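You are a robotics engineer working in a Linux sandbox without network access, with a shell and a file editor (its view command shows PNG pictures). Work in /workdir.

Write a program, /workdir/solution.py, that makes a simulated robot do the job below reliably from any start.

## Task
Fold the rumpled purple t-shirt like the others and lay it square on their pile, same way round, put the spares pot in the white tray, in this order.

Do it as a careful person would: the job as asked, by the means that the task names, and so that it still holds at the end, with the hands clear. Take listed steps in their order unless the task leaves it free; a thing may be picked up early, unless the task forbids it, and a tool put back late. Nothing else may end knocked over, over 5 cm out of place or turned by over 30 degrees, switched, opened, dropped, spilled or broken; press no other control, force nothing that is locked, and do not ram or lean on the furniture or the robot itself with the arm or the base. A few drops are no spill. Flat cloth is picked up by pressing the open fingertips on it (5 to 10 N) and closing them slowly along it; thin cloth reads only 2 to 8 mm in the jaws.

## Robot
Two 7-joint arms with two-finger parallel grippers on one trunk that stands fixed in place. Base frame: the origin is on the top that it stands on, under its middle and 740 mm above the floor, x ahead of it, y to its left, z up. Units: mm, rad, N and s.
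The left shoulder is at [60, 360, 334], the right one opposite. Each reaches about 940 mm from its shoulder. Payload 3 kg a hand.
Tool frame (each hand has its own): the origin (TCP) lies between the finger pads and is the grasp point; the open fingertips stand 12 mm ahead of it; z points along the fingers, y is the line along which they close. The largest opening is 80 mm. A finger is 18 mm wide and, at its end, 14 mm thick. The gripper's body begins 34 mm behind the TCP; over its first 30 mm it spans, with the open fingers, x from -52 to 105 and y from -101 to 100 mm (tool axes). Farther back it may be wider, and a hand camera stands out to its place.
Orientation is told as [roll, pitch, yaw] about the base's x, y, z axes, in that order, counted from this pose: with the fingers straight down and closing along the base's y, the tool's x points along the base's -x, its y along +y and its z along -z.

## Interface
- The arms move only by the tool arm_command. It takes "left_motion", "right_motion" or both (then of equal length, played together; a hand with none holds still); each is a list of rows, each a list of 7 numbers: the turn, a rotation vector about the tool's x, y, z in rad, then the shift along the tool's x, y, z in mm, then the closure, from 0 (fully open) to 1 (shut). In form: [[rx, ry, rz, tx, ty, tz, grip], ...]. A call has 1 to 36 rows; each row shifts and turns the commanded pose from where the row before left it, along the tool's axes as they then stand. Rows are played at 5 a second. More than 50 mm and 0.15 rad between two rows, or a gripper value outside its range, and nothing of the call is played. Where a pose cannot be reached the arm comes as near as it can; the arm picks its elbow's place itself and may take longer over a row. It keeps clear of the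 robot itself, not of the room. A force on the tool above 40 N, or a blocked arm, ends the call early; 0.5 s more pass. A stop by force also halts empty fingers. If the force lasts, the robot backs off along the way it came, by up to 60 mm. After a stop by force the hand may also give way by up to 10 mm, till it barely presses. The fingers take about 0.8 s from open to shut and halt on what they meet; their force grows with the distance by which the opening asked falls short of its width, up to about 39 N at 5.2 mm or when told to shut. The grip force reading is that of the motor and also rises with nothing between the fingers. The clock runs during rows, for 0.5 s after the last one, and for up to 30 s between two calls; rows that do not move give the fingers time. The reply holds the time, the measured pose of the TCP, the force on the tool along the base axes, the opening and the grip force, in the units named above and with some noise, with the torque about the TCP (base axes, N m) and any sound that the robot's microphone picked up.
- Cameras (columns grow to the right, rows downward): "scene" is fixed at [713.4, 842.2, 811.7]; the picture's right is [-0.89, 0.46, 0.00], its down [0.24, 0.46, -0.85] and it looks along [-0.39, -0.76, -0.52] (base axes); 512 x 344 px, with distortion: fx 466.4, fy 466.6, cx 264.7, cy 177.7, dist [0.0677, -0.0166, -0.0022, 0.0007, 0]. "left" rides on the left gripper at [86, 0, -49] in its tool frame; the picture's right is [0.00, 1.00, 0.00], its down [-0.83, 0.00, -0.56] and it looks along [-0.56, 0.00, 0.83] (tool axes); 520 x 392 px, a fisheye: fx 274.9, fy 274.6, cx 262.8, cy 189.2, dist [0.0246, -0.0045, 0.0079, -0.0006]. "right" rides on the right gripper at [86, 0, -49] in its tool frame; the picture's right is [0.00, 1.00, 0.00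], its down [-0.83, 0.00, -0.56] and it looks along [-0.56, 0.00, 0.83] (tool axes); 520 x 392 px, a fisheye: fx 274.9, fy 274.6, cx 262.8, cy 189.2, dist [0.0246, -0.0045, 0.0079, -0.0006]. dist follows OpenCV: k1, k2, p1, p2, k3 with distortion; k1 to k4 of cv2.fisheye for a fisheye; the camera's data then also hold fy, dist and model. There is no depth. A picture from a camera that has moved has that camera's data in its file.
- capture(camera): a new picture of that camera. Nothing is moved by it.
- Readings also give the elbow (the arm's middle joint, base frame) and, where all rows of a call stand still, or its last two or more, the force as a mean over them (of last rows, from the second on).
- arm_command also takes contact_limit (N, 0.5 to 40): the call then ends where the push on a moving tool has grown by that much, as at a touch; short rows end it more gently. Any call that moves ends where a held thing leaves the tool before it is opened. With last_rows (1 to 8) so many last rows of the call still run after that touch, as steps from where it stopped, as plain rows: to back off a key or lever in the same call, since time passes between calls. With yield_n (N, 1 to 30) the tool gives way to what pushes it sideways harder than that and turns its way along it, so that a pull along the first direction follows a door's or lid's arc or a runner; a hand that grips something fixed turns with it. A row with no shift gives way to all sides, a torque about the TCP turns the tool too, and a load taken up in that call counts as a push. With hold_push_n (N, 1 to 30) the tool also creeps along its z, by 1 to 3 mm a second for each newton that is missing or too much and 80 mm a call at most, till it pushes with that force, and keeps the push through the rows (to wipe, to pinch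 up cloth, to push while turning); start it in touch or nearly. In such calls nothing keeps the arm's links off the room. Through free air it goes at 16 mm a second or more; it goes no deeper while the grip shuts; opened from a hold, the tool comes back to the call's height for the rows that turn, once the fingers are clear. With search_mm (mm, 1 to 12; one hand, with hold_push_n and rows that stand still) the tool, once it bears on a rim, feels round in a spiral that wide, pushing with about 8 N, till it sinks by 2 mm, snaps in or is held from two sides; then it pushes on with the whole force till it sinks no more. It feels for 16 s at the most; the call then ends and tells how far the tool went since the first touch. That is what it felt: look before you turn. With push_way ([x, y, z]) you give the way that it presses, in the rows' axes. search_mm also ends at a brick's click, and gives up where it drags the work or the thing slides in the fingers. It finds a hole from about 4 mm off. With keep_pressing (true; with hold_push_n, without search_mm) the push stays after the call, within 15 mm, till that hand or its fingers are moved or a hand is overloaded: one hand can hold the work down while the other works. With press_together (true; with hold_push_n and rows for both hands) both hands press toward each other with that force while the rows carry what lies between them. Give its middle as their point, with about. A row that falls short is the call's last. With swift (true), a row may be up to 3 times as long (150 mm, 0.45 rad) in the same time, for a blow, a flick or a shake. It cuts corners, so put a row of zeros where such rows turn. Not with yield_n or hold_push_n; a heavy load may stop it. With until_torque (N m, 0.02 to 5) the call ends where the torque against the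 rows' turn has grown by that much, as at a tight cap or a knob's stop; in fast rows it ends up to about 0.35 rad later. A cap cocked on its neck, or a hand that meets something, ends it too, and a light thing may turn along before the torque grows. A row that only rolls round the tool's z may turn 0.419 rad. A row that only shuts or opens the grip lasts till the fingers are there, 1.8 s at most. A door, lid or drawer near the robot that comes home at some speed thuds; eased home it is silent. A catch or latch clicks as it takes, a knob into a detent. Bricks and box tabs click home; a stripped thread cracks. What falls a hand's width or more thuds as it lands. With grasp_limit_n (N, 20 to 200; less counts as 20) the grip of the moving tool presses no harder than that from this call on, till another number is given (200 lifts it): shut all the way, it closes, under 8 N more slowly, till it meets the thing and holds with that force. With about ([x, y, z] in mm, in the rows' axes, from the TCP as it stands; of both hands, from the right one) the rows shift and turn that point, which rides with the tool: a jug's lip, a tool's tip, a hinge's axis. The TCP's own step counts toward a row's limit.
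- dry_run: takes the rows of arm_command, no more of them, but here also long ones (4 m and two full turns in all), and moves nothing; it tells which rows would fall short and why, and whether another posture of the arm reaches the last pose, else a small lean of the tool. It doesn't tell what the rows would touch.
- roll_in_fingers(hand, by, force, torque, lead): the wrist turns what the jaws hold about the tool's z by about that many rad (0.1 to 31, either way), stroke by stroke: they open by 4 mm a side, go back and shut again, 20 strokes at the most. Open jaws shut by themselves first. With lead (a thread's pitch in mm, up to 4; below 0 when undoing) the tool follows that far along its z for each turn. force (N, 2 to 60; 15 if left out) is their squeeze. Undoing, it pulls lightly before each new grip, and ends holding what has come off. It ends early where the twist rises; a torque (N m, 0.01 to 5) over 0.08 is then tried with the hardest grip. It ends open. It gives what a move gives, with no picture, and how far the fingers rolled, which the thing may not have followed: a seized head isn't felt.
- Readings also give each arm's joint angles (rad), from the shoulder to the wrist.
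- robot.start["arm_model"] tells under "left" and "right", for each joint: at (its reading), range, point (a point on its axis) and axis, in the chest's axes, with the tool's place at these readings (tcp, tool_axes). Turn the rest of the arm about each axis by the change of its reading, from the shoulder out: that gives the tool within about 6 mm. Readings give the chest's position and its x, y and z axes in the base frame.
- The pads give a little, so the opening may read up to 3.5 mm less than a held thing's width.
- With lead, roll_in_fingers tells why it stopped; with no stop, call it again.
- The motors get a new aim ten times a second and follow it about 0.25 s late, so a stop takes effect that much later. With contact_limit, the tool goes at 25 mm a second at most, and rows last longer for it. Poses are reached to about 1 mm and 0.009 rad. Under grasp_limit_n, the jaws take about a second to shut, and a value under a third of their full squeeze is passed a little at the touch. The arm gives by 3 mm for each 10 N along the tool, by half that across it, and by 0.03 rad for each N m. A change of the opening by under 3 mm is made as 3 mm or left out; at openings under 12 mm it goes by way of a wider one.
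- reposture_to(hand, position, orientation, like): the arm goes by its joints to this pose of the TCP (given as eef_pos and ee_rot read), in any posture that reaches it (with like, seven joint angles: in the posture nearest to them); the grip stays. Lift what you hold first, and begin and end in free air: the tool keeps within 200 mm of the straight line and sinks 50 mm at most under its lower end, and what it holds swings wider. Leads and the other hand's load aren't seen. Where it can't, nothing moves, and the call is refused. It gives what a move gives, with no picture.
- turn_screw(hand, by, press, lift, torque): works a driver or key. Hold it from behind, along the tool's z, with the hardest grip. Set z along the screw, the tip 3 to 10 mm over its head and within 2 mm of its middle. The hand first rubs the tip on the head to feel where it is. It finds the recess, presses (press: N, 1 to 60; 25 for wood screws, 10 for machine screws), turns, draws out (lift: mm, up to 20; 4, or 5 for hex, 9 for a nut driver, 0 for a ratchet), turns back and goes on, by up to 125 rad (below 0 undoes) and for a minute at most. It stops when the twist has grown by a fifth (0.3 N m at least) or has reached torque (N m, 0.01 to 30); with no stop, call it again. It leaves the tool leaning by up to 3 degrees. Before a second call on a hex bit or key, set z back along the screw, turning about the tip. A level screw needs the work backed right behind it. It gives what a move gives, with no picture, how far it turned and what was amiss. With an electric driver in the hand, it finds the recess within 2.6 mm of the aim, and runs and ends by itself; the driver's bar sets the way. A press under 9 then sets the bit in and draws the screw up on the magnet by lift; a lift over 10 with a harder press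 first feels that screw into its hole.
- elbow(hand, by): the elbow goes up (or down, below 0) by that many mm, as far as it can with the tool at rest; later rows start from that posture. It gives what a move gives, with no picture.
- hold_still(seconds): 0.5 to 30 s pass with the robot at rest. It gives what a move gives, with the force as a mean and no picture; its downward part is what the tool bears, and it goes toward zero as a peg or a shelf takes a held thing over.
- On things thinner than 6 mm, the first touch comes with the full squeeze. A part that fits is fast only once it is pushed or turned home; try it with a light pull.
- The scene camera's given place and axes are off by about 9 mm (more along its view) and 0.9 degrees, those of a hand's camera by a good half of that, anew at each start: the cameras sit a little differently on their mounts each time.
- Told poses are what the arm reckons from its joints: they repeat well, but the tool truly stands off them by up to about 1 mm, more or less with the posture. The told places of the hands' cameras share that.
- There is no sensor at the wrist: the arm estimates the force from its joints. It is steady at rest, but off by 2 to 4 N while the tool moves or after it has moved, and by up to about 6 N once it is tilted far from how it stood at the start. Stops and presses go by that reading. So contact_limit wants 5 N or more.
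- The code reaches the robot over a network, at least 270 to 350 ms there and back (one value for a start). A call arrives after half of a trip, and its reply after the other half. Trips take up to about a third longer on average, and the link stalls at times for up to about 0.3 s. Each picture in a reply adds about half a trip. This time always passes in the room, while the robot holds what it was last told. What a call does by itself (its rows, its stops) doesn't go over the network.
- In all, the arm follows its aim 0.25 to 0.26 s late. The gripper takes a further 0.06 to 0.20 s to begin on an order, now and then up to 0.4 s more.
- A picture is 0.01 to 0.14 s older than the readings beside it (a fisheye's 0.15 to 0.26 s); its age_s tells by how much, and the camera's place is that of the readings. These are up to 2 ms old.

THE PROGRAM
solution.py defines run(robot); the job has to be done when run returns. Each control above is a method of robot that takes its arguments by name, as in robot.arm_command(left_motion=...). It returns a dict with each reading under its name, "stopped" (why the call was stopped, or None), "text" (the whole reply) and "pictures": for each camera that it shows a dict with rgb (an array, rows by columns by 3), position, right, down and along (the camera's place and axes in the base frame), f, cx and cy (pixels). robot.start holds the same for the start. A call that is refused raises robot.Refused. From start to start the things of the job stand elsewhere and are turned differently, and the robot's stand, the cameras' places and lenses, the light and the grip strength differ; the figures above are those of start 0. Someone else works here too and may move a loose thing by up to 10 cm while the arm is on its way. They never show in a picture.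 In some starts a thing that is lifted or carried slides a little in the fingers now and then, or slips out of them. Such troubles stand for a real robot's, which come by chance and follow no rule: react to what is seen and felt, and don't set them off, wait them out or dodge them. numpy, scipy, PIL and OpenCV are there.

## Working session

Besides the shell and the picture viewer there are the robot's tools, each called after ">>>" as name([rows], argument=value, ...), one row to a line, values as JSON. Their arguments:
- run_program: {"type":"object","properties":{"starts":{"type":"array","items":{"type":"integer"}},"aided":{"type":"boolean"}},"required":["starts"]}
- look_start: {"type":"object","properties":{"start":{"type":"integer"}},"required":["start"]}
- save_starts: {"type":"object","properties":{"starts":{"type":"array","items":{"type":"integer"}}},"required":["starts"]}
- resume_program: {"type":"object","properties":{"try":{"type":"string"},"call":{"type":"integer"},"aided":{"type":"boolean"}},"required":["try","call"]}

Start 0 reads:
clock: 0.0
left_eef_pos: [485.1, -5.2, 345.8]
left_ee_rot: [0.0, -0.002, 0.0]
left_force: [0.0, 0.0, 0.0]
left_torque: [0.0, 0.0, 0.0]
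left_width: 80.0
left_finger_force: 0.0
left_joint angles: [0.621, 0.028, 0.089, 2.0, -0.003, 1.114, 0.712]
left_elbow: [130.0, 301.0, 648.1]
right_eef_pos: [489.1, -424.9, 353.9]
right_ee_rot: [0.0, 0.0, 0.0]
right_force: [0.0, 0.0, 0.0]
right_torque: [0.0, 0.0, 0.0]
right_width: 80.0
right_finger_force: 0.1
right_joint angles: [-0.162, -0.361, 0.012, 2.395, 0.005, 1.107, -0.154]
right_elbow: [26.2, -354.0, 659.1]
chest position: [0.1, 0.1, 334.1]
chest axes: [[1.0, 0.0, 0.0], [0.0, 1.0, 0.0], [0.0, 0.0, 1.0]]
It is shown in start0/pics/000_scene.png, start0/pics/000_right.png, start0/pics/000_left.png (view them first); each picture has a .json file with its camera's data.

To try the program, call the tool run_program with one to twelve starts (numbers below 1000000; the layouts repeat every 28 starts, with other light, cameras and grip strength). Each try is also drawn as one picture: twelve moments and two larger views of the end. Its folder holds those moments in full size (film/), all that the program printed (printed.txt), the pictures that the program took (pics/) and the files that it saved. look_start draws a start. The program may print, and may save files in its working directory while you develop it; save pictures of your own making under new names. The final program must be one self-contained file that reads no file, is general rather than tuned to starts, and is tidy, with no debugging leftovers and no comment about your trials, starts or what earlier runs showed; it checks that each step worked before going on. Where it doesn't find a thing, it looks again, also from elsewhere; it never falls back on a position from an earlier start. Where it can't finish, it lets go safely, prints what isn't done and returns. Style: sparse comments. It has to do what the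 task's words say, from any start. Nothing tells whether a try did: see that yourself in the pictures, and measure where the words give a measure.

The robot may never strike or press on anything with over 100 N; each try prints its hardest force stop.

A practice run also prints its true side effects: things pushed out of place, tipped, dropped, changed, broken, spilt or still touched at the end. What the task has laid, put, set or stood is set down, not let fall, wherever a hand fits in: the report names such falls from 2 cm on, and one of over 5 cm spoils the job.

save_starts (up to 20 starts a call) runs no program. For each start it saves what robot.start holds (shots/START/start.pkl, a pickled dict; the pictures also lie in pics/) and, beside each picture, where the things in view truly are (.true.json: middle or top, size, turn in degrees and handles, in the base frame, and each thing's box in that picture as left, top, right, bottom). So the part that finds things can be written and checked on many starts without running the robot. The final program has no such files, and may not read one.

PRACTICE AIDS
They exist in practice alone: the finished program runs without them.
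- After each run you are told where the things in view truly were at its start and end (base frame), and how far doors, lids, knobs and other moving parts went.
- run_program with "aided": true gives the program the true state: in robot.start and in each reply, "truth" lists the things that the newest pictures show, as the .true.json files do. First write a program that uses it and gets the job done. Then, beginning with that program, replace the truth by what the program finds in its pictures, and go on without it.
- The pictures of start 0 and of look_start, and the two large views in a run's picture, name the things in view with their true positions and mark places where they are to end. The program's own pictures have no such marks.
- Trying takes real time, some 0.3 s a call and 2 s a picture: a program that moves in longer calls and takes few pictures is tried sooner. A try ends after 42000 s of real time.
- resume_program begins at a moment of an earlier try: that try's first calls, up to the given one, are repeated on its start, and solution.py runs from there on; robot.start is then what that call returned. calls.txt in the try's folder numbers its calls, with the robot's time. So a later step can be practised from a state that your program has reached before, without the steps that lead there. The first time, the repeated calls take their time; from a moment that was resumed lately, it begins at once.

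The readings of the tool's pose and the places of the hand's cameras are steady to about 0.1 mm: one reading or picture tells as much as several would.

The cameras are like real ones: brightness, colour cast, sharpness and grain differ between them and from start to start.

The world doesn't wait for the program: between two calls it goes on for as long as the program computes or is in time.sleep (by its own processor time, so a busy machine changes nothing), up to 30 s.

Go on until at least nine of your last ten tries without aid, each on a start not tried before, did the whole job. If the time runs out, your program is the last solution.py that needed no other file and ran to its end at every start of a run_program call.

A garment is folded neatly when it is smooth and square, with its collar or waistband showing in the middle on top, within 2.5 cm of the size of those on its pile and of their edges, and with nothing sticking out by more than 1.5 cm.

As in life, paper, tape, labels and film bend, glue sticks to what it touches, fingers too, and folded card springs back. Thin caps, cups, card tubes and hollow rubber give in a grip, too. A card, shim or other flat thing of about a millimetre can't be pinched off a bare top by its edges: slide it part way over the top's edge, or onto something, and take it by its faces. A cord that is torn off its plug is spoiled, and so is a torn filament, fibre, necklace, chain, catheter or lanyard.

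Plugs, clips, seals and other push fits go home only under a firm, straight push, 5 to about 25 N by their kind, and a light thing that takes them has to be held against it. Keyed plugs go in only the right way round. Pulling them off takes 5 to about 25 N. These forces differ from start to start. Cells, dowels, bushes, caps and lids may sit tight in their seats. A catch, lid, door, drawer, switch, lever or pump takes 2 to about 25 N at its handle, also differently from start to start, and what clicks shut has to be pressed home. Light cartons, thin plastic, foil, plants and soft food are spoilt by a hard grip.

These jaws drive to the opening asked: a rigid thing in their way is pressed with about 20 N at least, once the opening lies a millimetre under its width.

```bash
cd /workdir; ls -laR . | head -50; cat start0/pics/*.json; nproc; free -g; python3 -c "import numpy, scipy, cv2, PIL; print(numpy.__version__, scipy.__version__, cv2.__version__, PIL.__version__)"; pip list 2>/dev/null
```

```text
.:
total 16
drwxr-xr-x  4 agent agent 4096 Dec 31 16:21 .
drwxr-xr-x 22 root  root  4096 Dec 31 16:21 ..
drwxr-xr-x  2 agent agent 4096 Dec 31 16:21 pics
drwxr-xr-x  3 agent agent 4096 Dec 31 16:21 start0

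./pics:
total 8
drwxr-xr-x 2 agent agent 4096 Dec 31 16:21 .
drwxr-xr-x 4 agent agent 4096 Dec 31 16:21 ..

./start0:
total 12
drwxr-xr-x 3 agent agent 4096 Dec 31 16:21 .
drwxr-xr-x 4 agent agent 4096 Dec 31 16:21 ..
drwxr-xr-x 2 agent agent 4096 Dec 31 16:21 pics

./start0/pics:
total 744
drwxr-xr-x 2 agent agent   4096 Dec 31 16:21 .
drwxr-xr-x 3 agent agent   4096 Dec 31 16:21 ..
-rw-r--r-- 1 agent agent    269 Jan  1  1970 000_left.json
-rw-r--r-- 1 agent agent 242757 Jan  1  1970 000_left.png
-rw-r--r-- 1 agent agent    271 Jan  1  1970 000_right.json
-rw-r--r-- 1 agent agent 242997 Jan  1  1970 000_right.png
-rw-r--r-- 1 agent agent    273 Jan  1  1970 000_scene.json
-rw-r--r-- 1 agent agent 247125 Jan  1  1970 000_scene.png
{"position": [398.9, -4.6, 394.7], "right": [-0.0006, 1.0, -0.0002], "down": [0.8253, 0.0007, 0.5647], "along": [0.5647, 0.0003, -0.8253], "f": 274.9, "cx": 262.8, "cy": 189.2, "fy": 274.6, "dist": [0.0246, -0.0045, 0.0079, -0.0006], "model": "fisheye", "age_s": 0.215}{"position": [404.1, -424.6, 402.8], "right": [-0.0006, 1.0, -0.0001], "down": [0.8261, 0.0006, 0.5634], "along": [0.5634, 0.0003, -0.8261], "f": 274.9, "cx": 262.8, "cy": 189.2, "fy": 274.6, "dist": [0.0246, -0.0045, 0.0079, -0.0006], "model": "fisheye", "age_s": 0.205}{"position": [713.4, 842.2, 811.7], "right": [-0.8873, 0.4611, 0.0], "down": [0.2395, 0.4609, -0.8545], "along": [-0.394, -0.7583, -0.5194], "f": 466.4, "cx": 264.7, "cy": 177.7, "fy": 466.6, "dist": [0.0677, -0.0166, -0.0022, 0.0007, 0], "model": "radial", "age_s": 0.133}2
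               total        used        free      shared  buff/cache   available
Mem:               3           0           3           0           0           3
Swap:              0           0           0
2.3.5 1.16.1 4.12.0 12.3.0
```

View /workdir/start0/pics/000_scene.png

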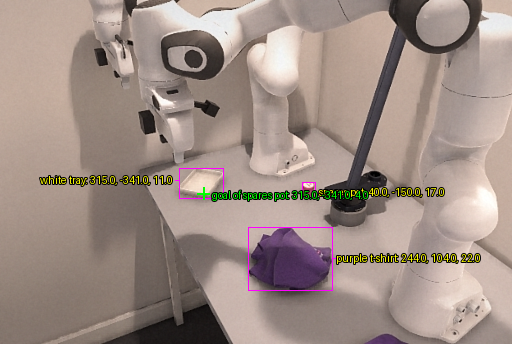

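View /workdir/start0/pics/000_left.png

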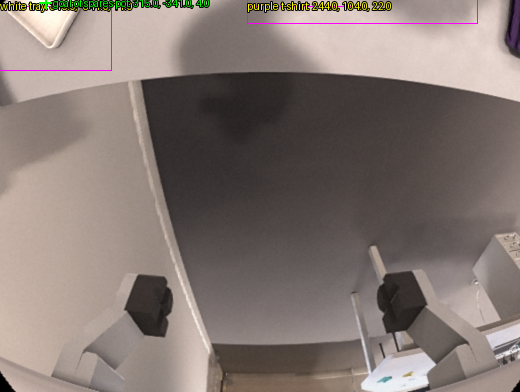

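View /workdir/start0/pics/000_right.png

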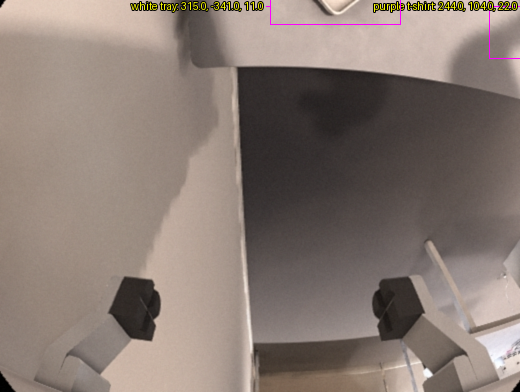

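>>> save_starts(starts=[0,1,2,3,4,5,6,7,8,9,10,11,12,13])

```text
shots/0: start.pkl, pics/000_scene.true.json, pics/000_right.true.json, pics/000_left.true.json
shots/1: start.pkl, pics/000_scene.true.json, pics/000_right.true.json, pics/000_left.true.json
shots/2: start.pkl, pics/000_scene.true.json, pics/000_right.true.json, pics/000_left.true.json
shots/3: start.pkl, pics/000_scene.true.json, pics/000_right.true.json, pics/000_left.true.json
shots/4: start.pkl, pics/000_scene.true.json, pics/000_right.true.json, pics/000_left.true.json
shots/5: start.pkl, pics/000_scene.true.json, pics/000_right.true.json, pics/000_left.true.json
shots/6: start.pkl, pics/000_scene.true.json, pics/000_right.true.json, pics/000_left.true.json
shots/7: start.pkl, pics/000_scene.true.json, pics/000_right.true.json, pics/000_left.true.json
shots/8: start.pkl, pics/000_scene.true.json, pics/000_right.true.json, pics/000_left.true.json
shots/9: start.pkl, pics/000_scene.true.json, pics/000_right.true.json, pics/000_left.true.json
shots/10: start.pkl, pics/000_scene.true.json, pics/000_right.true.json, pics/000_left.true.json
shots/11: start.pkl, pics/000_scene.true.json, pics/000_right.true.json, pics/000_left.true.json
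shots/12: start.pkl, pics/000_scene.true.json, pics/000_right.true.json, pics/000_left.true.json
shots/13: start.pkl, pics/000_scene.true.json, pics/000_right.true.json, pics/000_left.true.json
```

>>> look_start(start=1)

```text
clock: 0.0
left_eef_pos: [557.1, 53.6, 270.2]
left_ee_rot: [0.0, 0.0, 0.0]
left_force: [0.0, 0.0, 0.0]
left_torque: [0.0, 0.0, 0.0]
left_width: 79.9
left_finger_force: 0.0
left_joint angles: [0.438, 0.171, 0.119, 2.016, -0.024, 0.956, 0.569]
left_elbow: [177.9, 293.9, 631.0]
right_eef_pos: [479.1, -343.9, 259.6]
right_ee_rot: [0.0, 0.0, 0.0]
right_force: [0.0, 0.0, 0.0]
right_torque: [0.0, 0.0, 0.0]
right_width: 79.9
right_finger_force: 0.0
right_joint angles: [0.017, -0.286, 0.021, 2.585, 0.007, 0.843, 0.031]
right_elbow: [49.9, -358.1, 659.9]
chest position: [-0.0, -0.0, 333.8]
chest axes: [[1.0, 0.0, 0.0], [0.0, 1.0, 0.0], [0.0, 0.0, 1.0]]
pictures: runs/002_start1/pics/000_scene.png, runs/002_start1/pics/000_right.png, runs/002_start1/pics/000_left.png
```

>>> save_starts(starts=[14,15,16,17,18,19,20,21,22,23,24,25,26,27])

```text
shots/14: start.pkl, pics/000_scene.true.json, pics/000_right.true.json, pics/000_left.true.json
shots/15: start.pkl, pics/000_scene.true.json, pics/000_right.true.json, pics/000_left.true.json
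shots/16: start.pkl, pics/000_scene.true.json, pics/000_right.true.json, pics/000_left.true.json
shots/17: start.pkl, pics/000_scene.true.json, pics/000_right.true.json, pics/000_left.true.json
shots/18: start.pkl, pics/000_scene.true.json, pics/000_right.true.json, pics/000_left.true.json
shots/19: start.pkl, pics/000_scene.true.json, pics/000_right.true.json, pics/000_left.true.json
shots/20: start.pkl, pics/000_scene.true.json, pics/000_right.true.json, pics/000_left.true.json
shots/21: start.pkl, pics/000_scene.true.json, pics/000_right.true.json, pics/000_left.true.json
shots/22: start.pkl, pics/000_scene.true.json, pics/000_right.true.json, pics/000_left.true.json
shots/23: start.pkl, pics/000_scene.true.json, pics/000_right.true.json, pics/000_left.true.json
shots/24: start.pkl, pics/000_scene.true.json, pics/000_right.true.json, pics/000_left.true.json
shots/25: start.pkl, pics/000_scene.true.json, pics/000_right.true.json, pics/000_left.true.json
shots/26: start.pkl, pics/000_scene.true.json, pics/000_right.true.json, pics/000_left.true.json
shots/27: start.pkl, pics/000_scene.true.json, pics/000_right.true.json, pics/000_left.true.json
```

```bash
cd /workdir; ls -R shots/0; cat shots/0/pics/000_scene.true.json; echo; cat shots/1/pics/000_scene.true.json; echo; python3 -c "
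import pickle
d=pickle.load(open('shots/0/start.pkl','rb'))
for k,v in d.items():
    if k=='pictures':
        for c,p in v.items(): print(c,{a:(b.shape if a=='rgb' else b) for a,b in p.items()})
    else: print(k,v)
"
```

```text
shots/0:
pics
start.pkl

shots/0/pics:
000_left.json
000_left.png
000_left.true.json
000_right.json
000_right.png
000_right.true.json
000_scene.json
000_scene.png
000_scene.true.json
{"time_s": 0.0, "things": [{"name": "purple t-shirt", "centre": [244.0, 104.0, 22.0], "corners": [[354.0, 85.0, 15.0], [271.0, 195.0, 17.0], [133.0, 109.0, 11.0], [259.0, -24.0, 5.0]], "top_z": 65.0, "own_corners": [[299.0, 110.0, 3.0], [238.0, 100.0, 2.0], [232.0, 173.0, 1.0], [248.0, -19.0, 2.0]], "lies_open": 0.22, "neck": [189.0, 86.0, 2.0], "box": [248, 227, 332, 290]}, {"name": "spares pot", "centre": [40.0, -150.0, 17.0], "size": [37.0, 37.0, 33.0], "yaw": 95.0, "tilt": 0, "foot_top_z": [0.0, 33.0], "box": [302, 182, 315, 197]}, {"name": "order tray", "top": [315.0, -341.0, 4.0], "size": [124.0, 94.0], "yaw": -136.0}, {"name": "white tray", "centre": [315.0, -341.0, 11.0], "size": [130.0, 100.0, 22.0], "yaw": -136.0, "tilt": 0, "foot_top_z": [0.0, 22.0], "box": [179, 168, 223, 198]}]}
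{"time_s": 0.0, "things": [{"name": "purple t-shirt", "centre": [212.0, 45.0, 22.0], "corners": [[324.0, 54.0, 15.0], [216.0, 140.0, 16.0], [103.0, 23.0, 11.0], [258.0, -75.0, 5.0]], "top_z": 65.0, "own_corners": [[264.0, 65.0, 3.0], [208.0, 40.0, 2.0], [184.0, 110.0, 1.0], [247.0, -73.0, 2.0]], "lies_open": 0.22, "neck": [164.0, 14.0, 2.0], "box": [209, 238, 326, 327]}, {"name": "spares pot", "centre": [131.0, -145.0, 17.0], "size": [37.0, 37.0, 33.0], "yaw": -120.0, "tilt": 0, "foot_top_z": [0.0, 33.0], "box": [225, 203, 243, 225]}, {"name": "order tray", "top": [295.0, -222.0, 4.0], "size": [124.0, 94.0], "yaw": 94.0}, {"name": "white tray", "centre": [295.0, -222.0, 11.0], "size": [130.0, 100.0, 22.0], "yaw": 94.0, "tilt": 0, "foot_top_z": [0.0, 22.0], "box": [109, 209, 186, 265]}]}
stopped None
text clock: 0.0
left_eef_pos: [485.1, -5.2, 345.8]
left_ee_rot: [0.0, -0.002, 0.0]
left_force: [0.0, 0.0, 0.0]
left_torque: [0.0, 0.0, 0.0]
left_width: 80.0
left_finger_force: 0.0
left_joint angles: [0.621, 0.028, 0.089, 2.0, -0.003, 1.114, 0.712]
left_elbow: [130.0, 301.0, 648.1]
right_eef_pos: [489.1, -424.9, 353.9]
right_ee_rot: [0.0, 0.0, 0.0]
right_force: [0.0, 0.0, 0.0]
right_torque: [0.0, 0.0, 0.0]
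right_width: 80.0
right_finger_force: 0.1
right_joint angles: [-0.162, -0.361, 0.012, 2.395, 0.005, 1.107, -0.154]
right_elbow: [26.2, -354.0, 659.1]
chest position: [0.1, 0.1, 334.1]
chest axes: [[1.0, 0.0, 0.0], [0.0, 1.0, 0.0], [0.0, 0.0, 1.0]]
clock 0.0
left_eef_pos [485.1, -5.2, 345.8]
left_ee_rot [0.0, -0.002, 0.0]
left_force [0.0, 0.0, 0.0]
left_torque [0.0, 0.0, 0.0]
left_width 80.0
left_finger_force 0.0
left_joint angles [0.621, 0.028, 0.089, 2.0, -0.003, 1.114, 0.712]
left_elbow [130.0, 301.0, 648.1]
right_eef_pos [489.1, -424.9, 353.9]
right_ee_rot [0.0, 0.0, 0.0]
right_force [0.0, 0.0, 0.0]
right_torque [0.0, 0.0, 0.0]
right_width 80.0
right_finger_force 0.1
right_joint angles [-0.162, -0.361, 0.012, 2.395, 0.005, 1.107, -0.154]
right_elbow [26.2, -354.0, 659.1]
chest position [0.1, 0.1, 334.1]
chest axes [[1.0, 0.0, 0.0], [0.0, 1.0, 0.0], [0.0, 0.0, 1.0]]
scene {'position': array([713.4, 842.2, 811.7]), 'right': array([-0.8873,  0.4611,  0.    ]), 'down': array([ 0.2395,  0.4609, -0.8545]), 'along': array([-0.394 , -0.7583, -0.5194]), 'f': 466.4, 'cx': 264.7, 'cy': 177.7, 'fy': 466.6, 'dist': array([ 0.0677, -0.0166, -0.0022,  0.0007,  0.    ]), 'model': 'radial', 'age_s': 0.133, 'rgb': (344, 512, 3)}
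right {'position': array([ 404.1, -424.6,  402.8]), 'right': array([-6.e-04,  1.e+00, -1.e-04]), 'down': array([8.261e-01, 6.000e-04, 5.634e-01]), 'along': array([ 5.634e-01,  3.000e-04, -8.261e-01]), 'f': 274.9, 'cx': 262.8, 'cy': 189.2, 'fy': 274.6, 'dist': array([ 0.0246, -0.0045,  0.0079, -0.0006]), 'model': 'fisheye', 'age_s': 0.205, 'rgb': (392, 520, 3)}
left {'position': array([398.9,  -4.6, 394.7]), 'right': array([-6.e-04,  1.e+00, -2.e-04]), 'down': array([8.253e-01, 7.000e-04, 5.647e-01]), 'along': array([ 5.647e-01,  3.000e-04, -8.253e-01]), 'f': 274.9, 'cx': 262.8, 'cy': 189.2, 'fy': 274.6, 'dist': array([ 0.0246, -0.0045,  0.0079, -0.0006]), 'model': 'fisheye', 'age_s': 0.215, 'rgb': (392, 520, 3)}
arm_model {'left': {'at': [0.62134, 0.0274, 0.08919, 1.99945, -0.00332, 1.11387, 0.71192], 'range': [[-2.86234, 2.86234], [-1.72788, 1.72788], [-2.86234, 2.86234], [0.10472, 3.03687], [-2.86234, 2.86234], [-0.57596, 3.12414], [-3.64774, 2.07694]], 'point': [[60.0, 360.0, 0.0], [60.0, 360.0, 0.0], [67.0, 355.0, 315.9], [129.5, 301.2, 313.7], [418.3, 52.4, 218.7], [418.3, 52.4, 218.7], [485.0, -5.1, 111.8]], 'axis': [[0.0, 0.0, -1.0], [0.5822, 0.8131, 0.0], [-0.0223, 0.016, -0.9996], [0.6523, 0.758, -0.0024], [-0.6798, 0.5865, 0.4403], [0.6534, 0.757, 0.0006], [-0.0011, 0.0002, 1.0]], 'slides': [False, False, False, False, False, False, False], 'tcp': [485.1, -5.1, 11.8], 'tool_axes': [[-1.0, 0.0002, -0.0011], [0.0002, 1.0, -0.0002], [0.0011, -0.0002, -1.0]]}, 'right': {'at': [-0.16232, -0.36059, 0.01152, 2.39494, 0.00436, 1.10706, -0.15359], 'range': [[-2.86234, 2.86234], [-1.72788, 1.72788], [-2.86234, 2.86234], [0.10472, 3.03687], [-2.86234, 2.86234], [-0.57596, 3.12414], [-3.64774, 2.07694]], 'point': [[60.0, -360.0, 0.0], [60.0, -360.0, 0.0], [-50.0, -342.0, 295.7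], [26.3, -353.5, 324.8], [402.2, -411.3, 226.9], [402.2, -411.3, 226.9], [489.2, -424.8, 119.9]], 'axis': [[0.0, 0.0, 1.0], [0.1617, 0.9868, 0.0], [-0.3482, 0.0571, 0.9357], [0.151, 0.9885, -0.0041], [0.8839, -0.1369, -0.4472], [0.153, 0.9882, -0.0001], [0.0, -0.0001, -1.0]], 'slides': [False, False, False, False, False, False, False], 'tcp': [489.2, -424.8, 19.9], 'tool_axes': [[-1.0, 0.0001, 0.0], [0.0001, 1.0, -0.0001], [0.0, -0.0001, -1.0]]}}
```

View /workdir/runs/002_start1/pics/000_scene.png

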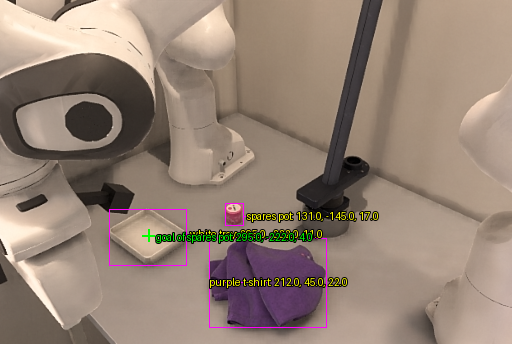

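```bash
cd /workdir; cat > /tmp/mont.py <<'E'
import pickle,json,numpy as np,cv2
for g in range(2):
  for cam in ['scene']:
    ims=[]
    for s in range(g*14,g*14+14):
        d=pickle.load(open(f'shots/{s}/start.pkl','rb'))
        im=d['pictures'][cam]['rgb'][:,:,::-1].copy() if 'pictures' in d else d[cam]['rgb']
        im=cv2.resize(im,(512,344))
        cv2.putText(im,str(s),(5,25),0,0.8,(0,255,255),2)
        ims.append(im)
    while len(ims)%4: ims.append(ims[0]*0)
    cv2.imwrite(f'/tmp/m{g}.png',np.vstack([np.hstack(ims[i:i+4]) for i in range(0,len(ims),4)]))
for s in range(28):
    d=pickle.load(open(f'shots/{s}/start.pkl','rb'))
    print(s,d['left_eef_pos'],d['right_eef_pos'],d['pictures']['scene']['position'], d['arm_model']['left']['point'][0],d['chest position'])
    seen={}
    for c in ['scene','left','right']:
        for t in json.load(open(f'shots/{s}/pics/000_{c}.true.json'))['things']:
            seen[t['name']]=t
    for t in seen.values():
        t.pop('box',None); t.pop('tilt',None); t.pop('foot_top_z',None)
        if t['name']!='order tray': print('    ',json.dumps(t).replace('.0',''))
E
python3 /tmp/mont.py
```

```text
0 [485.1, -5.2, 345.8] [489.1, -424.9, 353.9] [713.4 842.2 811.7] [60.0, 360.0, 0.0] [0.1, 0.1, 334.1]
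     {"name": "purple t-shirt", "centre": [244, 104, 22], "corners": [[354, 85, 15], [271, 195, 17], [133, 109, 11], [259, -24, 5]], "top_z": 65, "own_corners": [[299, 110, 3], [238, 100, 2], [232, 173, 1], [248, -19, 2]], "lies_open": 0.22, "neck": [189, 86, 2]}
     {"name": "spares pot", "centre": [40, -150, 17], "size": [37, 37, 33], "yaw": 95}
     {"name": "white tray", "centre": [315, -341, 11], "size": [130, 100, 22], "yaw": -136}
1 [557.1, 53.6, 270.2] [479.1, -343.9, 259.6] [639.4 443.6 631.5] [60.0, 360.0, 0.0] [-0.0, -0.0, 333.8]
     {"name": "purple t-shirt", "centre": [212, 45, 22], "corners": [[324, 54, 15], [216, 140, 16], [103, 23, 11], [258, -75, 5]], "top_z": 65, "own_corners": [[264, 65, 3], [208, 40, 2], [184, 110, 1], [247, -73, 2]], "lies_open": 0.22, "neck": [164, 14, 2]}
     {"name": "spares pot", "centre": [131, -145, 17], "size": [37, 37, 33], "yaw": -120}
     {"name": "white tray", "centre": [295, -222, 11], "size": [130, 100, 22], "yaw": 94}
2 [632.2, 154.0, 269.5] [490.0, -357.8, 269.5] [ 988.5 -117.6  710.3] [60.0, 360.0, 0.0] [-0.1, 0.1, 334.1]
     {"name": "purple t-shirt", "centre": [313, 123, 22], "corners": [[418, 162, 15], [290, 215, 16], [215, 70, 11], [392, 20, 5]], "top_z": 65, "own_corners": [[358, 156, 3], [310, 116, 2], [268, 176, 1], [380, 19, 1]], "lies_open": 0.22, "neck": [276, 79, 2]}
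     {"name": "spares pot", "centre": [52, -177, 17], "size": [37, 37, 33], "yaw": -151}
     {"name": "white tray", "centre": [277, -146, 11], "size": [130, 100, 22], "yaw": -162}
3 [555.5, -68.8, 288.9] [340.8, -345.5, 353.0] [589.2 362.7 758. ] [60.0, 360.0, 0.0] [-0.2, -0.0, 333.9]
     {"name": "purple t-shirt", "centre": [279, 13, 22], "corners": [[386, -18, 15], [316, 101, 16], [169, 30, 11], [280, -116, 5]], "top_z": 65, "own_corners": [[334, 13, 3], [273, 9, 2], [275, 83, 1], [270, -110, 2]], "lies_open": 0.22, "neck": [222, 0, 2]}
     {"name": "spares pot", "centre": [64, -194, 17], "size": [37, 37, 33], "yaw": -101}
     {"name": "white tray", "centre": [256, -355, 11], "size": [130, 100, 22], "yaw": 148}
4 [556.5, -58.8, 337.3] [66.0, -668.0, 353.0] [1302.3 -652.   794.3] [60.0, 360.0, 0.0] [0.1, -0.0, 334.1]
     {"name": "purple t-shirt", "centre": [252, -136, 22], "corners": [[363, -118, 15], [248, -41, 16], [146, -168, 11], [308, -252, 5]], "top_z": 65, "own_corners": [[303, -112, 3], [248, -142, 2], [219, -74, 1], [297, -250, 2]], "lies_open": 0.22, "neck": [207, -171, 2]}
     {"name": "spares pot", "centre": [251, -412, 17], "size": [37, 37, 33], "yaw": -67}
     {"name": "white tray", "centre": [132, -645, 11], "size": [130, 100, 22], "yaw": 135}
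5 [607.0, 101.3, 302.1] [447.8, -336.8, 320.2] [765.6 -73.8 860. ] [60.0, 360.0, 0.0] [0.0, 0.0, 333.9]
     {"name": "purple t-shirt", "centre": [270, 14, 22], "corners": [[367, 70, 15], [232, 101, 17], [182, -53, 11], [363, -75, 5]], "top_z": 65, "own_corners": [[309, 54, 3], [268, 7, 2], [217, 60, 1], [352, -78, 1]], "lies_open": 0.22, "neck": [239, -35, 2]}
     {"name": "spares pot", "centre": [168, -218, 17], "size": [37, 37, 33], "yaw": 78}
     {"name": "white tray", "centre": [343, -257, 11], "size": [130, 100, 22], "yaw": 10}
6 [625.5, 43.5, 329.0] [429.5, -298.2, 337.5] [591.9 499.4 705.6] [60.0, 360.0, 0.0] [0.3, -0.1, 333.8]
     {"name": "purple t-shirt", "centre": [197, 118, 22], "corners": [[309, 113, 15], [214, 212, 17], [87, 110, 11], [228, -7, 5]], "top_z": 65, "own_corners": [[252, 131, 3], [192, 114, 2], [178, 186, 1], [217, -3, 1]], "lies_open": 0.22, "neck": [145, 93, 2]}
     {"name": "spares pot", "centre": [201, -173, 17], "size": [37, 37, 33], "yaw": 126}
     {"name": "white tray", "centre": [340, -311, 11], "size": [130, 100, 22], "yaw": -65}
7 [596.1, -50.2, 298.3] [66.3, -668.0, 317.4] [ 839.9 -390.5  860.8] [60.0, 360.0, 0.0] [-0.1, -0.0, 334.0]
     {"name": "purple t-shirt", "centre": [321, -172, 22], "corners": [[427, -134, 15], [300, -79, 16], [223, -223, 11], [398, -276, 5]], "top_z": 65, "own_corners": [[367, -140, 3], [318, -179, 2], [277, -118, 1], [386, -277, 2]], "lies_open": 0.22, "neck": [283, -215, 2]}
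     {"name": "spares pot", "centre": [137, -615, 17], "size": [37, 37, 33], "yaw": -33}
8 [671.6, 81.8, 271.0] [427.9, -325.6, 268.6] [ 866.4 -145.3  835.8] [60.0, 360.0, 0.0] [0.0, -0.1, 333.9]
     {"name": "purple t-shirt", "centre": [214, 146, 22], "corners": [[315, 196, 15], [182, 236, 16], [122, 84, 11], [302, 52, 5]], "top_z": 65, "own_corners": [[255, 184, 3], [212, 139, 2], [164, 195, 1], [291, 50, 2]], "lies_open": 0.22, "neck": [181, 99, 2]}
     {"name": "spares pot", "centre": [166, -131, 17], "size": [37, 37, 33], "yaw": 176}
     {"name": "white tray", "centre": [312, -290, 11], "size": [130, 100, 22], "yaw": 127}
9 [619.9, 4.2, 319.0] [427.8, -433.2, 362.3] [ 863.1 -377.2  712.4] [60.0, 360.0, 0.0] [0.1, 0.1, 333.9]
     {"name": "purple t-shirt", "centre": [305, 34, 22], "corners": [[415, 56, 15], [297, 129, 17], [200, -2, 11], [365, -80, 5]], "top_z": 65, "own_corners": [[354, 60, 3], [301, 28, 2], [269, 95, 1], [354, -79, 2]], "lies_open": 0.22, "neck": [261, -3, 2]}
     {"name": "spares pot", "centre": [95, -211, 17], "size": [37, 37, 33], "yaw": -94}
     {"name": "white tray", "centre": [231, -282, 11], "size": [130, 100, 22], "yaw": 91}
10 [628.7, 146.1, 331.9] [525.5, -398.7, 331.8] [1053.8 -109.2 1176. ] [60.0, 360.0, 0.0] [-0.0, -0.0, 334.0]
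     {"name": "purple t-shirt", "centre": [302, 28, 22], "corners": [[414, 22, 15], [319, 122, 16], [192, 20, 11], [333, -97, 5]], "top_z": 65, "own_corners": [[357, 41, 3], [297, 23, 2], [283, 96, 1], [322, -93, 2]], "lies_open": 0.22, "neck": [250, 3, 2]}
     {"name": "spares pot", "centre": [104, -170, 17], "size": [37, 37, 33], "yaw": -29}
     {"name": "white tray", "centre": [342, -178, 11], "size": [130, 100, 22], "yaw": 96}
11 [656.3, 120.8, 357.5] [420.2, -394.3, 362.0] [596.6 514.6 766.2] [60.0, 360.0, 0.0] [0.1, 0.1, 333.9]
     {"name": "purple t-shirt", "centre": [235, 48, 22], "corners": [[345, 27, 15], [264, 139, 16], [124, 55, 11], [248, -80, 5]], "top_z": 65, "own_corners": [[290, 53, 3], [229, 44, 2], [225, 118, 1], [237, -75, 1]], "lies_open": 0.22, "neck": [180, 31, 2]}
     {"name": "spares pot", "centre": [147, -187, 17], "size": [37, 37, 33], "yaw": 108}
     {"name": "white tray", "centre": [281, -292, 11], "size": [130, 100, 22], "yaw": 59}
12 [518.5, 12.8, 279.8] [443.1, -341.6, 324.5] [ 721.4 -238.2  799.4] [60.0, 360.0, 0.0] [-0.1, -0.0, 334.0]
     {"name": "purple t-shirt", "centre": [284, 91, 22], "corners": [[394, 71, 15], [312, 182, 17], [173, 97, 11], [297, -37, 5]], "top_z": 65, "own_corners": [[339, 96, 3], [278, 87, 2], [273, 161, 1], [287, -32, 2]], "lies_open": 0.22, "neck": [229, 73, 2]}
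     {"name": "spares pot", "centre": [48, -167, 17], "size": [37, 37, 33], "yaw": -101}
     {"name": "white tray", "centre": [300, -258, 11], "size": [130, 100, 22], "yaw": 111}
13 [665.3, 47.4, 303.9] [490.9, -413.3, 272.8] [1051.2 -289.1 1123. ] [60.0, 360.0, 0.0] [0.1, 0.1, 334.1]
     {"name": "purple t-shirt", "centre": [280, 43, 22], "corners": [[391, 34, 15], [299, 137, 16], [169, 38, 11], [306, -83, 5]], "top_z": 65, "own_corners": [[334, 54, 3], [274, 39, 2], [263, 111, 1], [295, -79, 2]], "lies_open": 0.22, "neck": [227, 20, 2]}
     {"name": "spares pot", "centre": [120, -233, 17], "size": [37, 37, 33], "yaw": 157}
     {"name": "white tray", "centre": [307, -194, 11], "size": [130, 100, 22], "yaw": -44}
14 [555.7, -67.6, 274.9] [66.5, -667.8, 321.1] [ 850.7 -607.1  781.4] [60.0, 360.0, 0.0] [-0.0, -0.1, 334.0]
     {"name": "purple t-shirt", "centre": [300, -230, 22], "corners": [[411, -244, 15], [324, -137, 17], [189, -230, 11], [321, -357, 5]], "top_z": 65, "own_corners": [[355, -222, 3], [295, -234, 2], [286, -161, 1], [310, -352, 2]], "lies_open": 0.22, "neck": [246, -251, 2]}
     {"name": "spares pot", "centre": [153, -620, 17], "size": [37, 37, 33], "yaw": 41}
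     {"name": "white tray", "centre": [336, -552, 11], "size": [130, 100, 22], "yaw": 117}
15 [609.6, 89.9, 330.8] [490.6, -364.6, 256.0] [ 898.1 -157.6  754.6] [60.0, 360.0, 0.0] [-0.0, -0.1, 334.2]
     {"name": "purple t-shirt", "centre": [242, 20, 22], "corners": [[354, 22, 15], [252, 115, 16], [132, 4, 11], [280, -103, 5]], "top_z": 65, "own_corners": [[295, 36, 3], [237, 15, 2], [218, 86, 1], [269, -100, 2]], "lies_open": 0.22, "neck": [191, -8, 2]}
     {"name": "spares pot", "centre": [168, -202, 17], "size": [37, 37, 33], "yaw": 45}
     {"name": "white tray", "centre": [316, -244, 11], "size": [130, 100, 22], "yaw": -169}
16 [552.5, 109.1, 316.6] [520.6, -394.6, 345.8] [1017.3 -321.6 1092.7] [60.0, 360.0, 0.0] [0.2, -0.0, 333.7]
     {"name": "purple t-shirt", "centre": [277, 143, 22], "corners": [[389, 145, 15], [287, 238, 17], [167, 128, 11], [315, 20, 5]], "top_z": 65, "own_corners": [[330, 159, 3], [272, 138, 2], [253, 209, 1], [304, 23, 2]], "lies_open": 0.22, "neck": [226, 115, 2]}
     {"name": "spares pot", "centre": [86, -82, 17], "size": [37, 37, 33], "yaw": -57}
     {"name": "white tray", "centre": [394, -273, 11], "size": [130, 100, 22], "yaw": 95}
17 [657.3, 182.1, 278.0] [437.9, -348.3, 340.3] [1067.4 -180.5  627.9] [60.0, 360.0, 0.0] [-0.0, 0.0, 333.8]
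     {"name": "purple t-shirt", "centre": [236, 117, 22], "corners": [[348, 111, 15], [253, 211, 17], [126, 109, 11], [266, -8, 5]], "top_z": 65, "own_corners": [[291, 129, 3], [231, 113, 2], [218, 185, 1], [255, -4, 2]], "lies_open": 0.22, "neck": [184, 93, 2]}
     {"name": "spares pot", "centre": [139, -145, 17], "size": [37, 37, 33], "yaw": 121}
     {"name": "white tray", "centre": [302, -216, 11], "size": [130, 100, 22], "yaw": 92}
18 [644.8, 83.0, 253.2] [525.4, -382.2, 255.6] [864.5 -98.8 811.3] [60.0, 360.0, 0.0] [0.1, -0.2, 334.0]
     {"name": "purple t-shirt", "centre": [212, 24, 22], "corners": [[322, 50, 15], [202, 119, 16], [109, -15, 11], [277, -88, 5]], "top_z": 65, "own_corners": [[261, 51, 3], [209, 18, 2], [175, 83, 1], [265, -87, 1]], "lies_open": 0.22, "neck": [169, -15, 2]}
     {"name": "spares pot", "centre": [118, -141, 17], "size": [37, 37, 33], "yaw": 32}
     {"name": "white tray", "centre": [335, -316, 11], "size": [130, 100, 22], "yaw": 65}
19 [617.2, -17.7, 350.5] [66.6, -667.8, 363.1] [1072.3 -335.9  676.2] [60.0, 360.0, 0.0] [-0.0, 0.1, 333.9]
     {"name": "purple t-shirt", "centre": [302, -194, 22], "corners": [[413, -204, 15], [322, -101, 16], [191, -198, 11], [327, -320, 5]], "top_z": 65, "own_corners": [[357, -183, 3], [296, -198, 2], [285, -126, 1], [316, -316, 2]], "lies_open": 0.22, "neck": [249, -217, 2]}
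     {"name": "spares pot", "centre": [112, -581, 17], "size": [37, 37, 33], "yaw": -134}
     {"name": "white tray", "centre": [286, -548, 11], "size": [130, 100, 22], "yaw": 104}
20 [595.4, 36.6, 343.4] [477.4, -366.7, 360.6] [ 946.1 -354.8  622.2] [60.0, 360.0, 0.0] [-0.1, -0.0, 334.0]
     {"name": "purple t-shirt", "centre": [286, 78, 22], "corners": [[398, 76, 15], [300, 173, 17], [176, 67, 11], [320, -46, 5]], "top_z": 65, "own_corners": [[340, 92, 3], [281, 73, 2], [265, 145, 1], [309, -43, 2]], "lies_open": 0.22, "neck": [235, 52, 2]}
     {"name": "spares pot", "centre": [288, -369, 17], "size": [37, 37, 33], "yaw": 28}
21 [655.8, 207.8, 307.3] [570.9, -335.6, 263.2] [ 943.3 -209.8  805. ] [60.0, 360.0, 0.0] [-0.0, -0.0, 334.2]
     {"name": "purple t-shirt", "centre": [277, 157, 22], "corners": [[382, 195, 15], [255, 249, 16], [179, 105, 11], [355, 54, 5]], "top_z": 65, "own_corners": [[322, 189, 3], [274, 150, 2], [233, 211, 1], [343, 53, 2]], "lies_open": 0.22, "neck": [239, 113, 2]}
     {"name": "spares pot", "centre": [104, -213, 17], "size": [37, 37, 33], "yaw": 63}
     {"name": "white tray", "centre": [321, -135, 11], "size": [130, 100, 22], "yaw": 125}
22 [512.8, -25.3, 262.7] [66.8, -667.2, 322.2] [ 746.4 -238.5  866.9] [60.0, 360.0, 0.0] [-0.0, 0.1, 333.9]
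     {"name": "purple t-shirt", "centre": [266, -175, 22], "corners": [[377, -188, 15], [289, -82, 17], [155, -176, 11], [288, -302, 5]], "top_z": 65, "own_corners": [[321, -166, 3], [261, -179, 2], [251, -106, 1], [277, -297, 2]], "lies_open": 0.22, "neck": [212, -196, 2]}
     {"name": "spares pot", "centre": [54, -631, 17], "size": [37, 37, 33], "yaw": 17}
     {"name": "white tray", "centre": [228, -585, 11], "size": [130, 100, 22], "yaw": 71}
     {"name": "folded purple t-shirt", "centre": [265, 181, 10], "size": [189, 229, 21], "yaw": 89}
23 [521.1, 125.1, 336.5] [463.2, -314.9, 293.9] [729.2 806.  784.7] [60.0, 360.0, 0.0] [0.1, 0.1, 334.0]
     {"name": "purple t-shirt", "centre": [216, 87, 22], "corners": [[328, 89, 15], [225, 182, 16], [106, 71, 11], [255, -36, 5]], "top_z": 65, "own_corners": [[269, 103, 3], [211, 82, 2], [192, 153, 1], [244, -33, 2]], "lies_open": 0.22, "neck": [165, 59, 2]}
     {"name": "spares pot", "centre": [146, -230, 17], "size": [37, 37, 33], "yaw": 54}
     {"name": "white tray", "centre": [189, -124, 11], "size": [130, 100, 22], "yaw": 172}
24 [600.0, -10.0, 320.3] [402.6, -466.1, 311.3] [1051.3 -139.7  663.1] [60.0, 360.0, 0.0] [0.1, -0.1, 333.9]
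     {"name": "purple t-shirt", "centre": [278, -185, 22], "corners": [[387, -212, 15], [312, -96, 16], [168, -172, 11], [284, -314, 5]], "top_z": 65, "own_corners": [[334, -183, 3], [272, -189, 2], [272, -115, 1], [274, -308, 2]], "lies_open": 0.22, "neck": [222, -199, 2]}
     {"name": "spares pot", "centre": [211, -659, 17], "size": [37, 37, 33], "yaw": 98}
     {"name": "white tray", "centre": [289, -513, 11], "size": [130, 100, 22], "yaw": 70}
25 [595.3, 92.0, 335.2] [465.8, -354.0, 344.3] [728.1 493.6 613.1] [60.0, 360.0, 0.0] [0.1, -0.2, 333.9]
     {"name": "purple t-shirt", "centre": [225, 71, 22], "corners": [[335, 92, 15], [219, 166, 17], [119, 37, 11], [284, -43, 5]], "top_z": 65, "own_corners": [[275, 96, 3], [221, 65, 2], [190, 132, 1], [272, -42, 2]], "lies_open": 0.22, "neck": [180, 35, 2]}
     {"name": "spares pot", "centre": [48, -115, 17], "size": [37, 37, 33], "yaw": -36}
     {"name": "white tray", "centre": [289, -287, 11], "size": [130, 100, 22], "yaw": 112}
26 [557.7, 45.8, 349.1] [474.8, -325.4, 345.2] [632.3 530.2 579.8] [60.0, 360.0, 0.0] [0.2, -0.0, 334.0]
     {"name": "purple t-shirt", "centre": [224, 30, 22], "corners": [[334, 52, 15], [216, 125, 16], [119, -6, 11], [284, -84, 5]], "top_z": 65, "own_corners": [[273, 56, 3], [220, 24, 2], [188, 91, 1], [273, -83, 2]], "lies_open": 0.22, "neck": [179, -7, 2]}
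     {"name": "spares pot", "centre": [143, -218, 17], "size": [37, 37, 33], "yaw": -126}
     {"name": "white tray", "centre": [268, -215, 11], "size": [130, 100, 22], "yaw": -52}
27 [523.0, -7.0, 284.9] [446.7, -369.5, 348.8] [376.2 429.  807.5] [60.0, 360.0, 0.0] [0.0, -0.1, 333.9]
     {"name": "purple t-shirt", "centre": [306, 72, 22], "corners": [[413, 41, 15], [343, 160, 17], [196, 88, 11], [307, -57, 5]], "top_z": 65, "own_corners": [[361, 72, 3], [300, 68, 2], [302, 142, 1], [297, -51, 2]], "lies_open": 0.22, "neck": [249, 59, 2]}
     {"name": "spares pot", "centre": [245, -368, 17], "size": [37, 37, 33], "yaw": -82}
     {"name": "white tray", "centre": [205, -147, 11], "size": [130, 100, 22], "yaw": 155}
```

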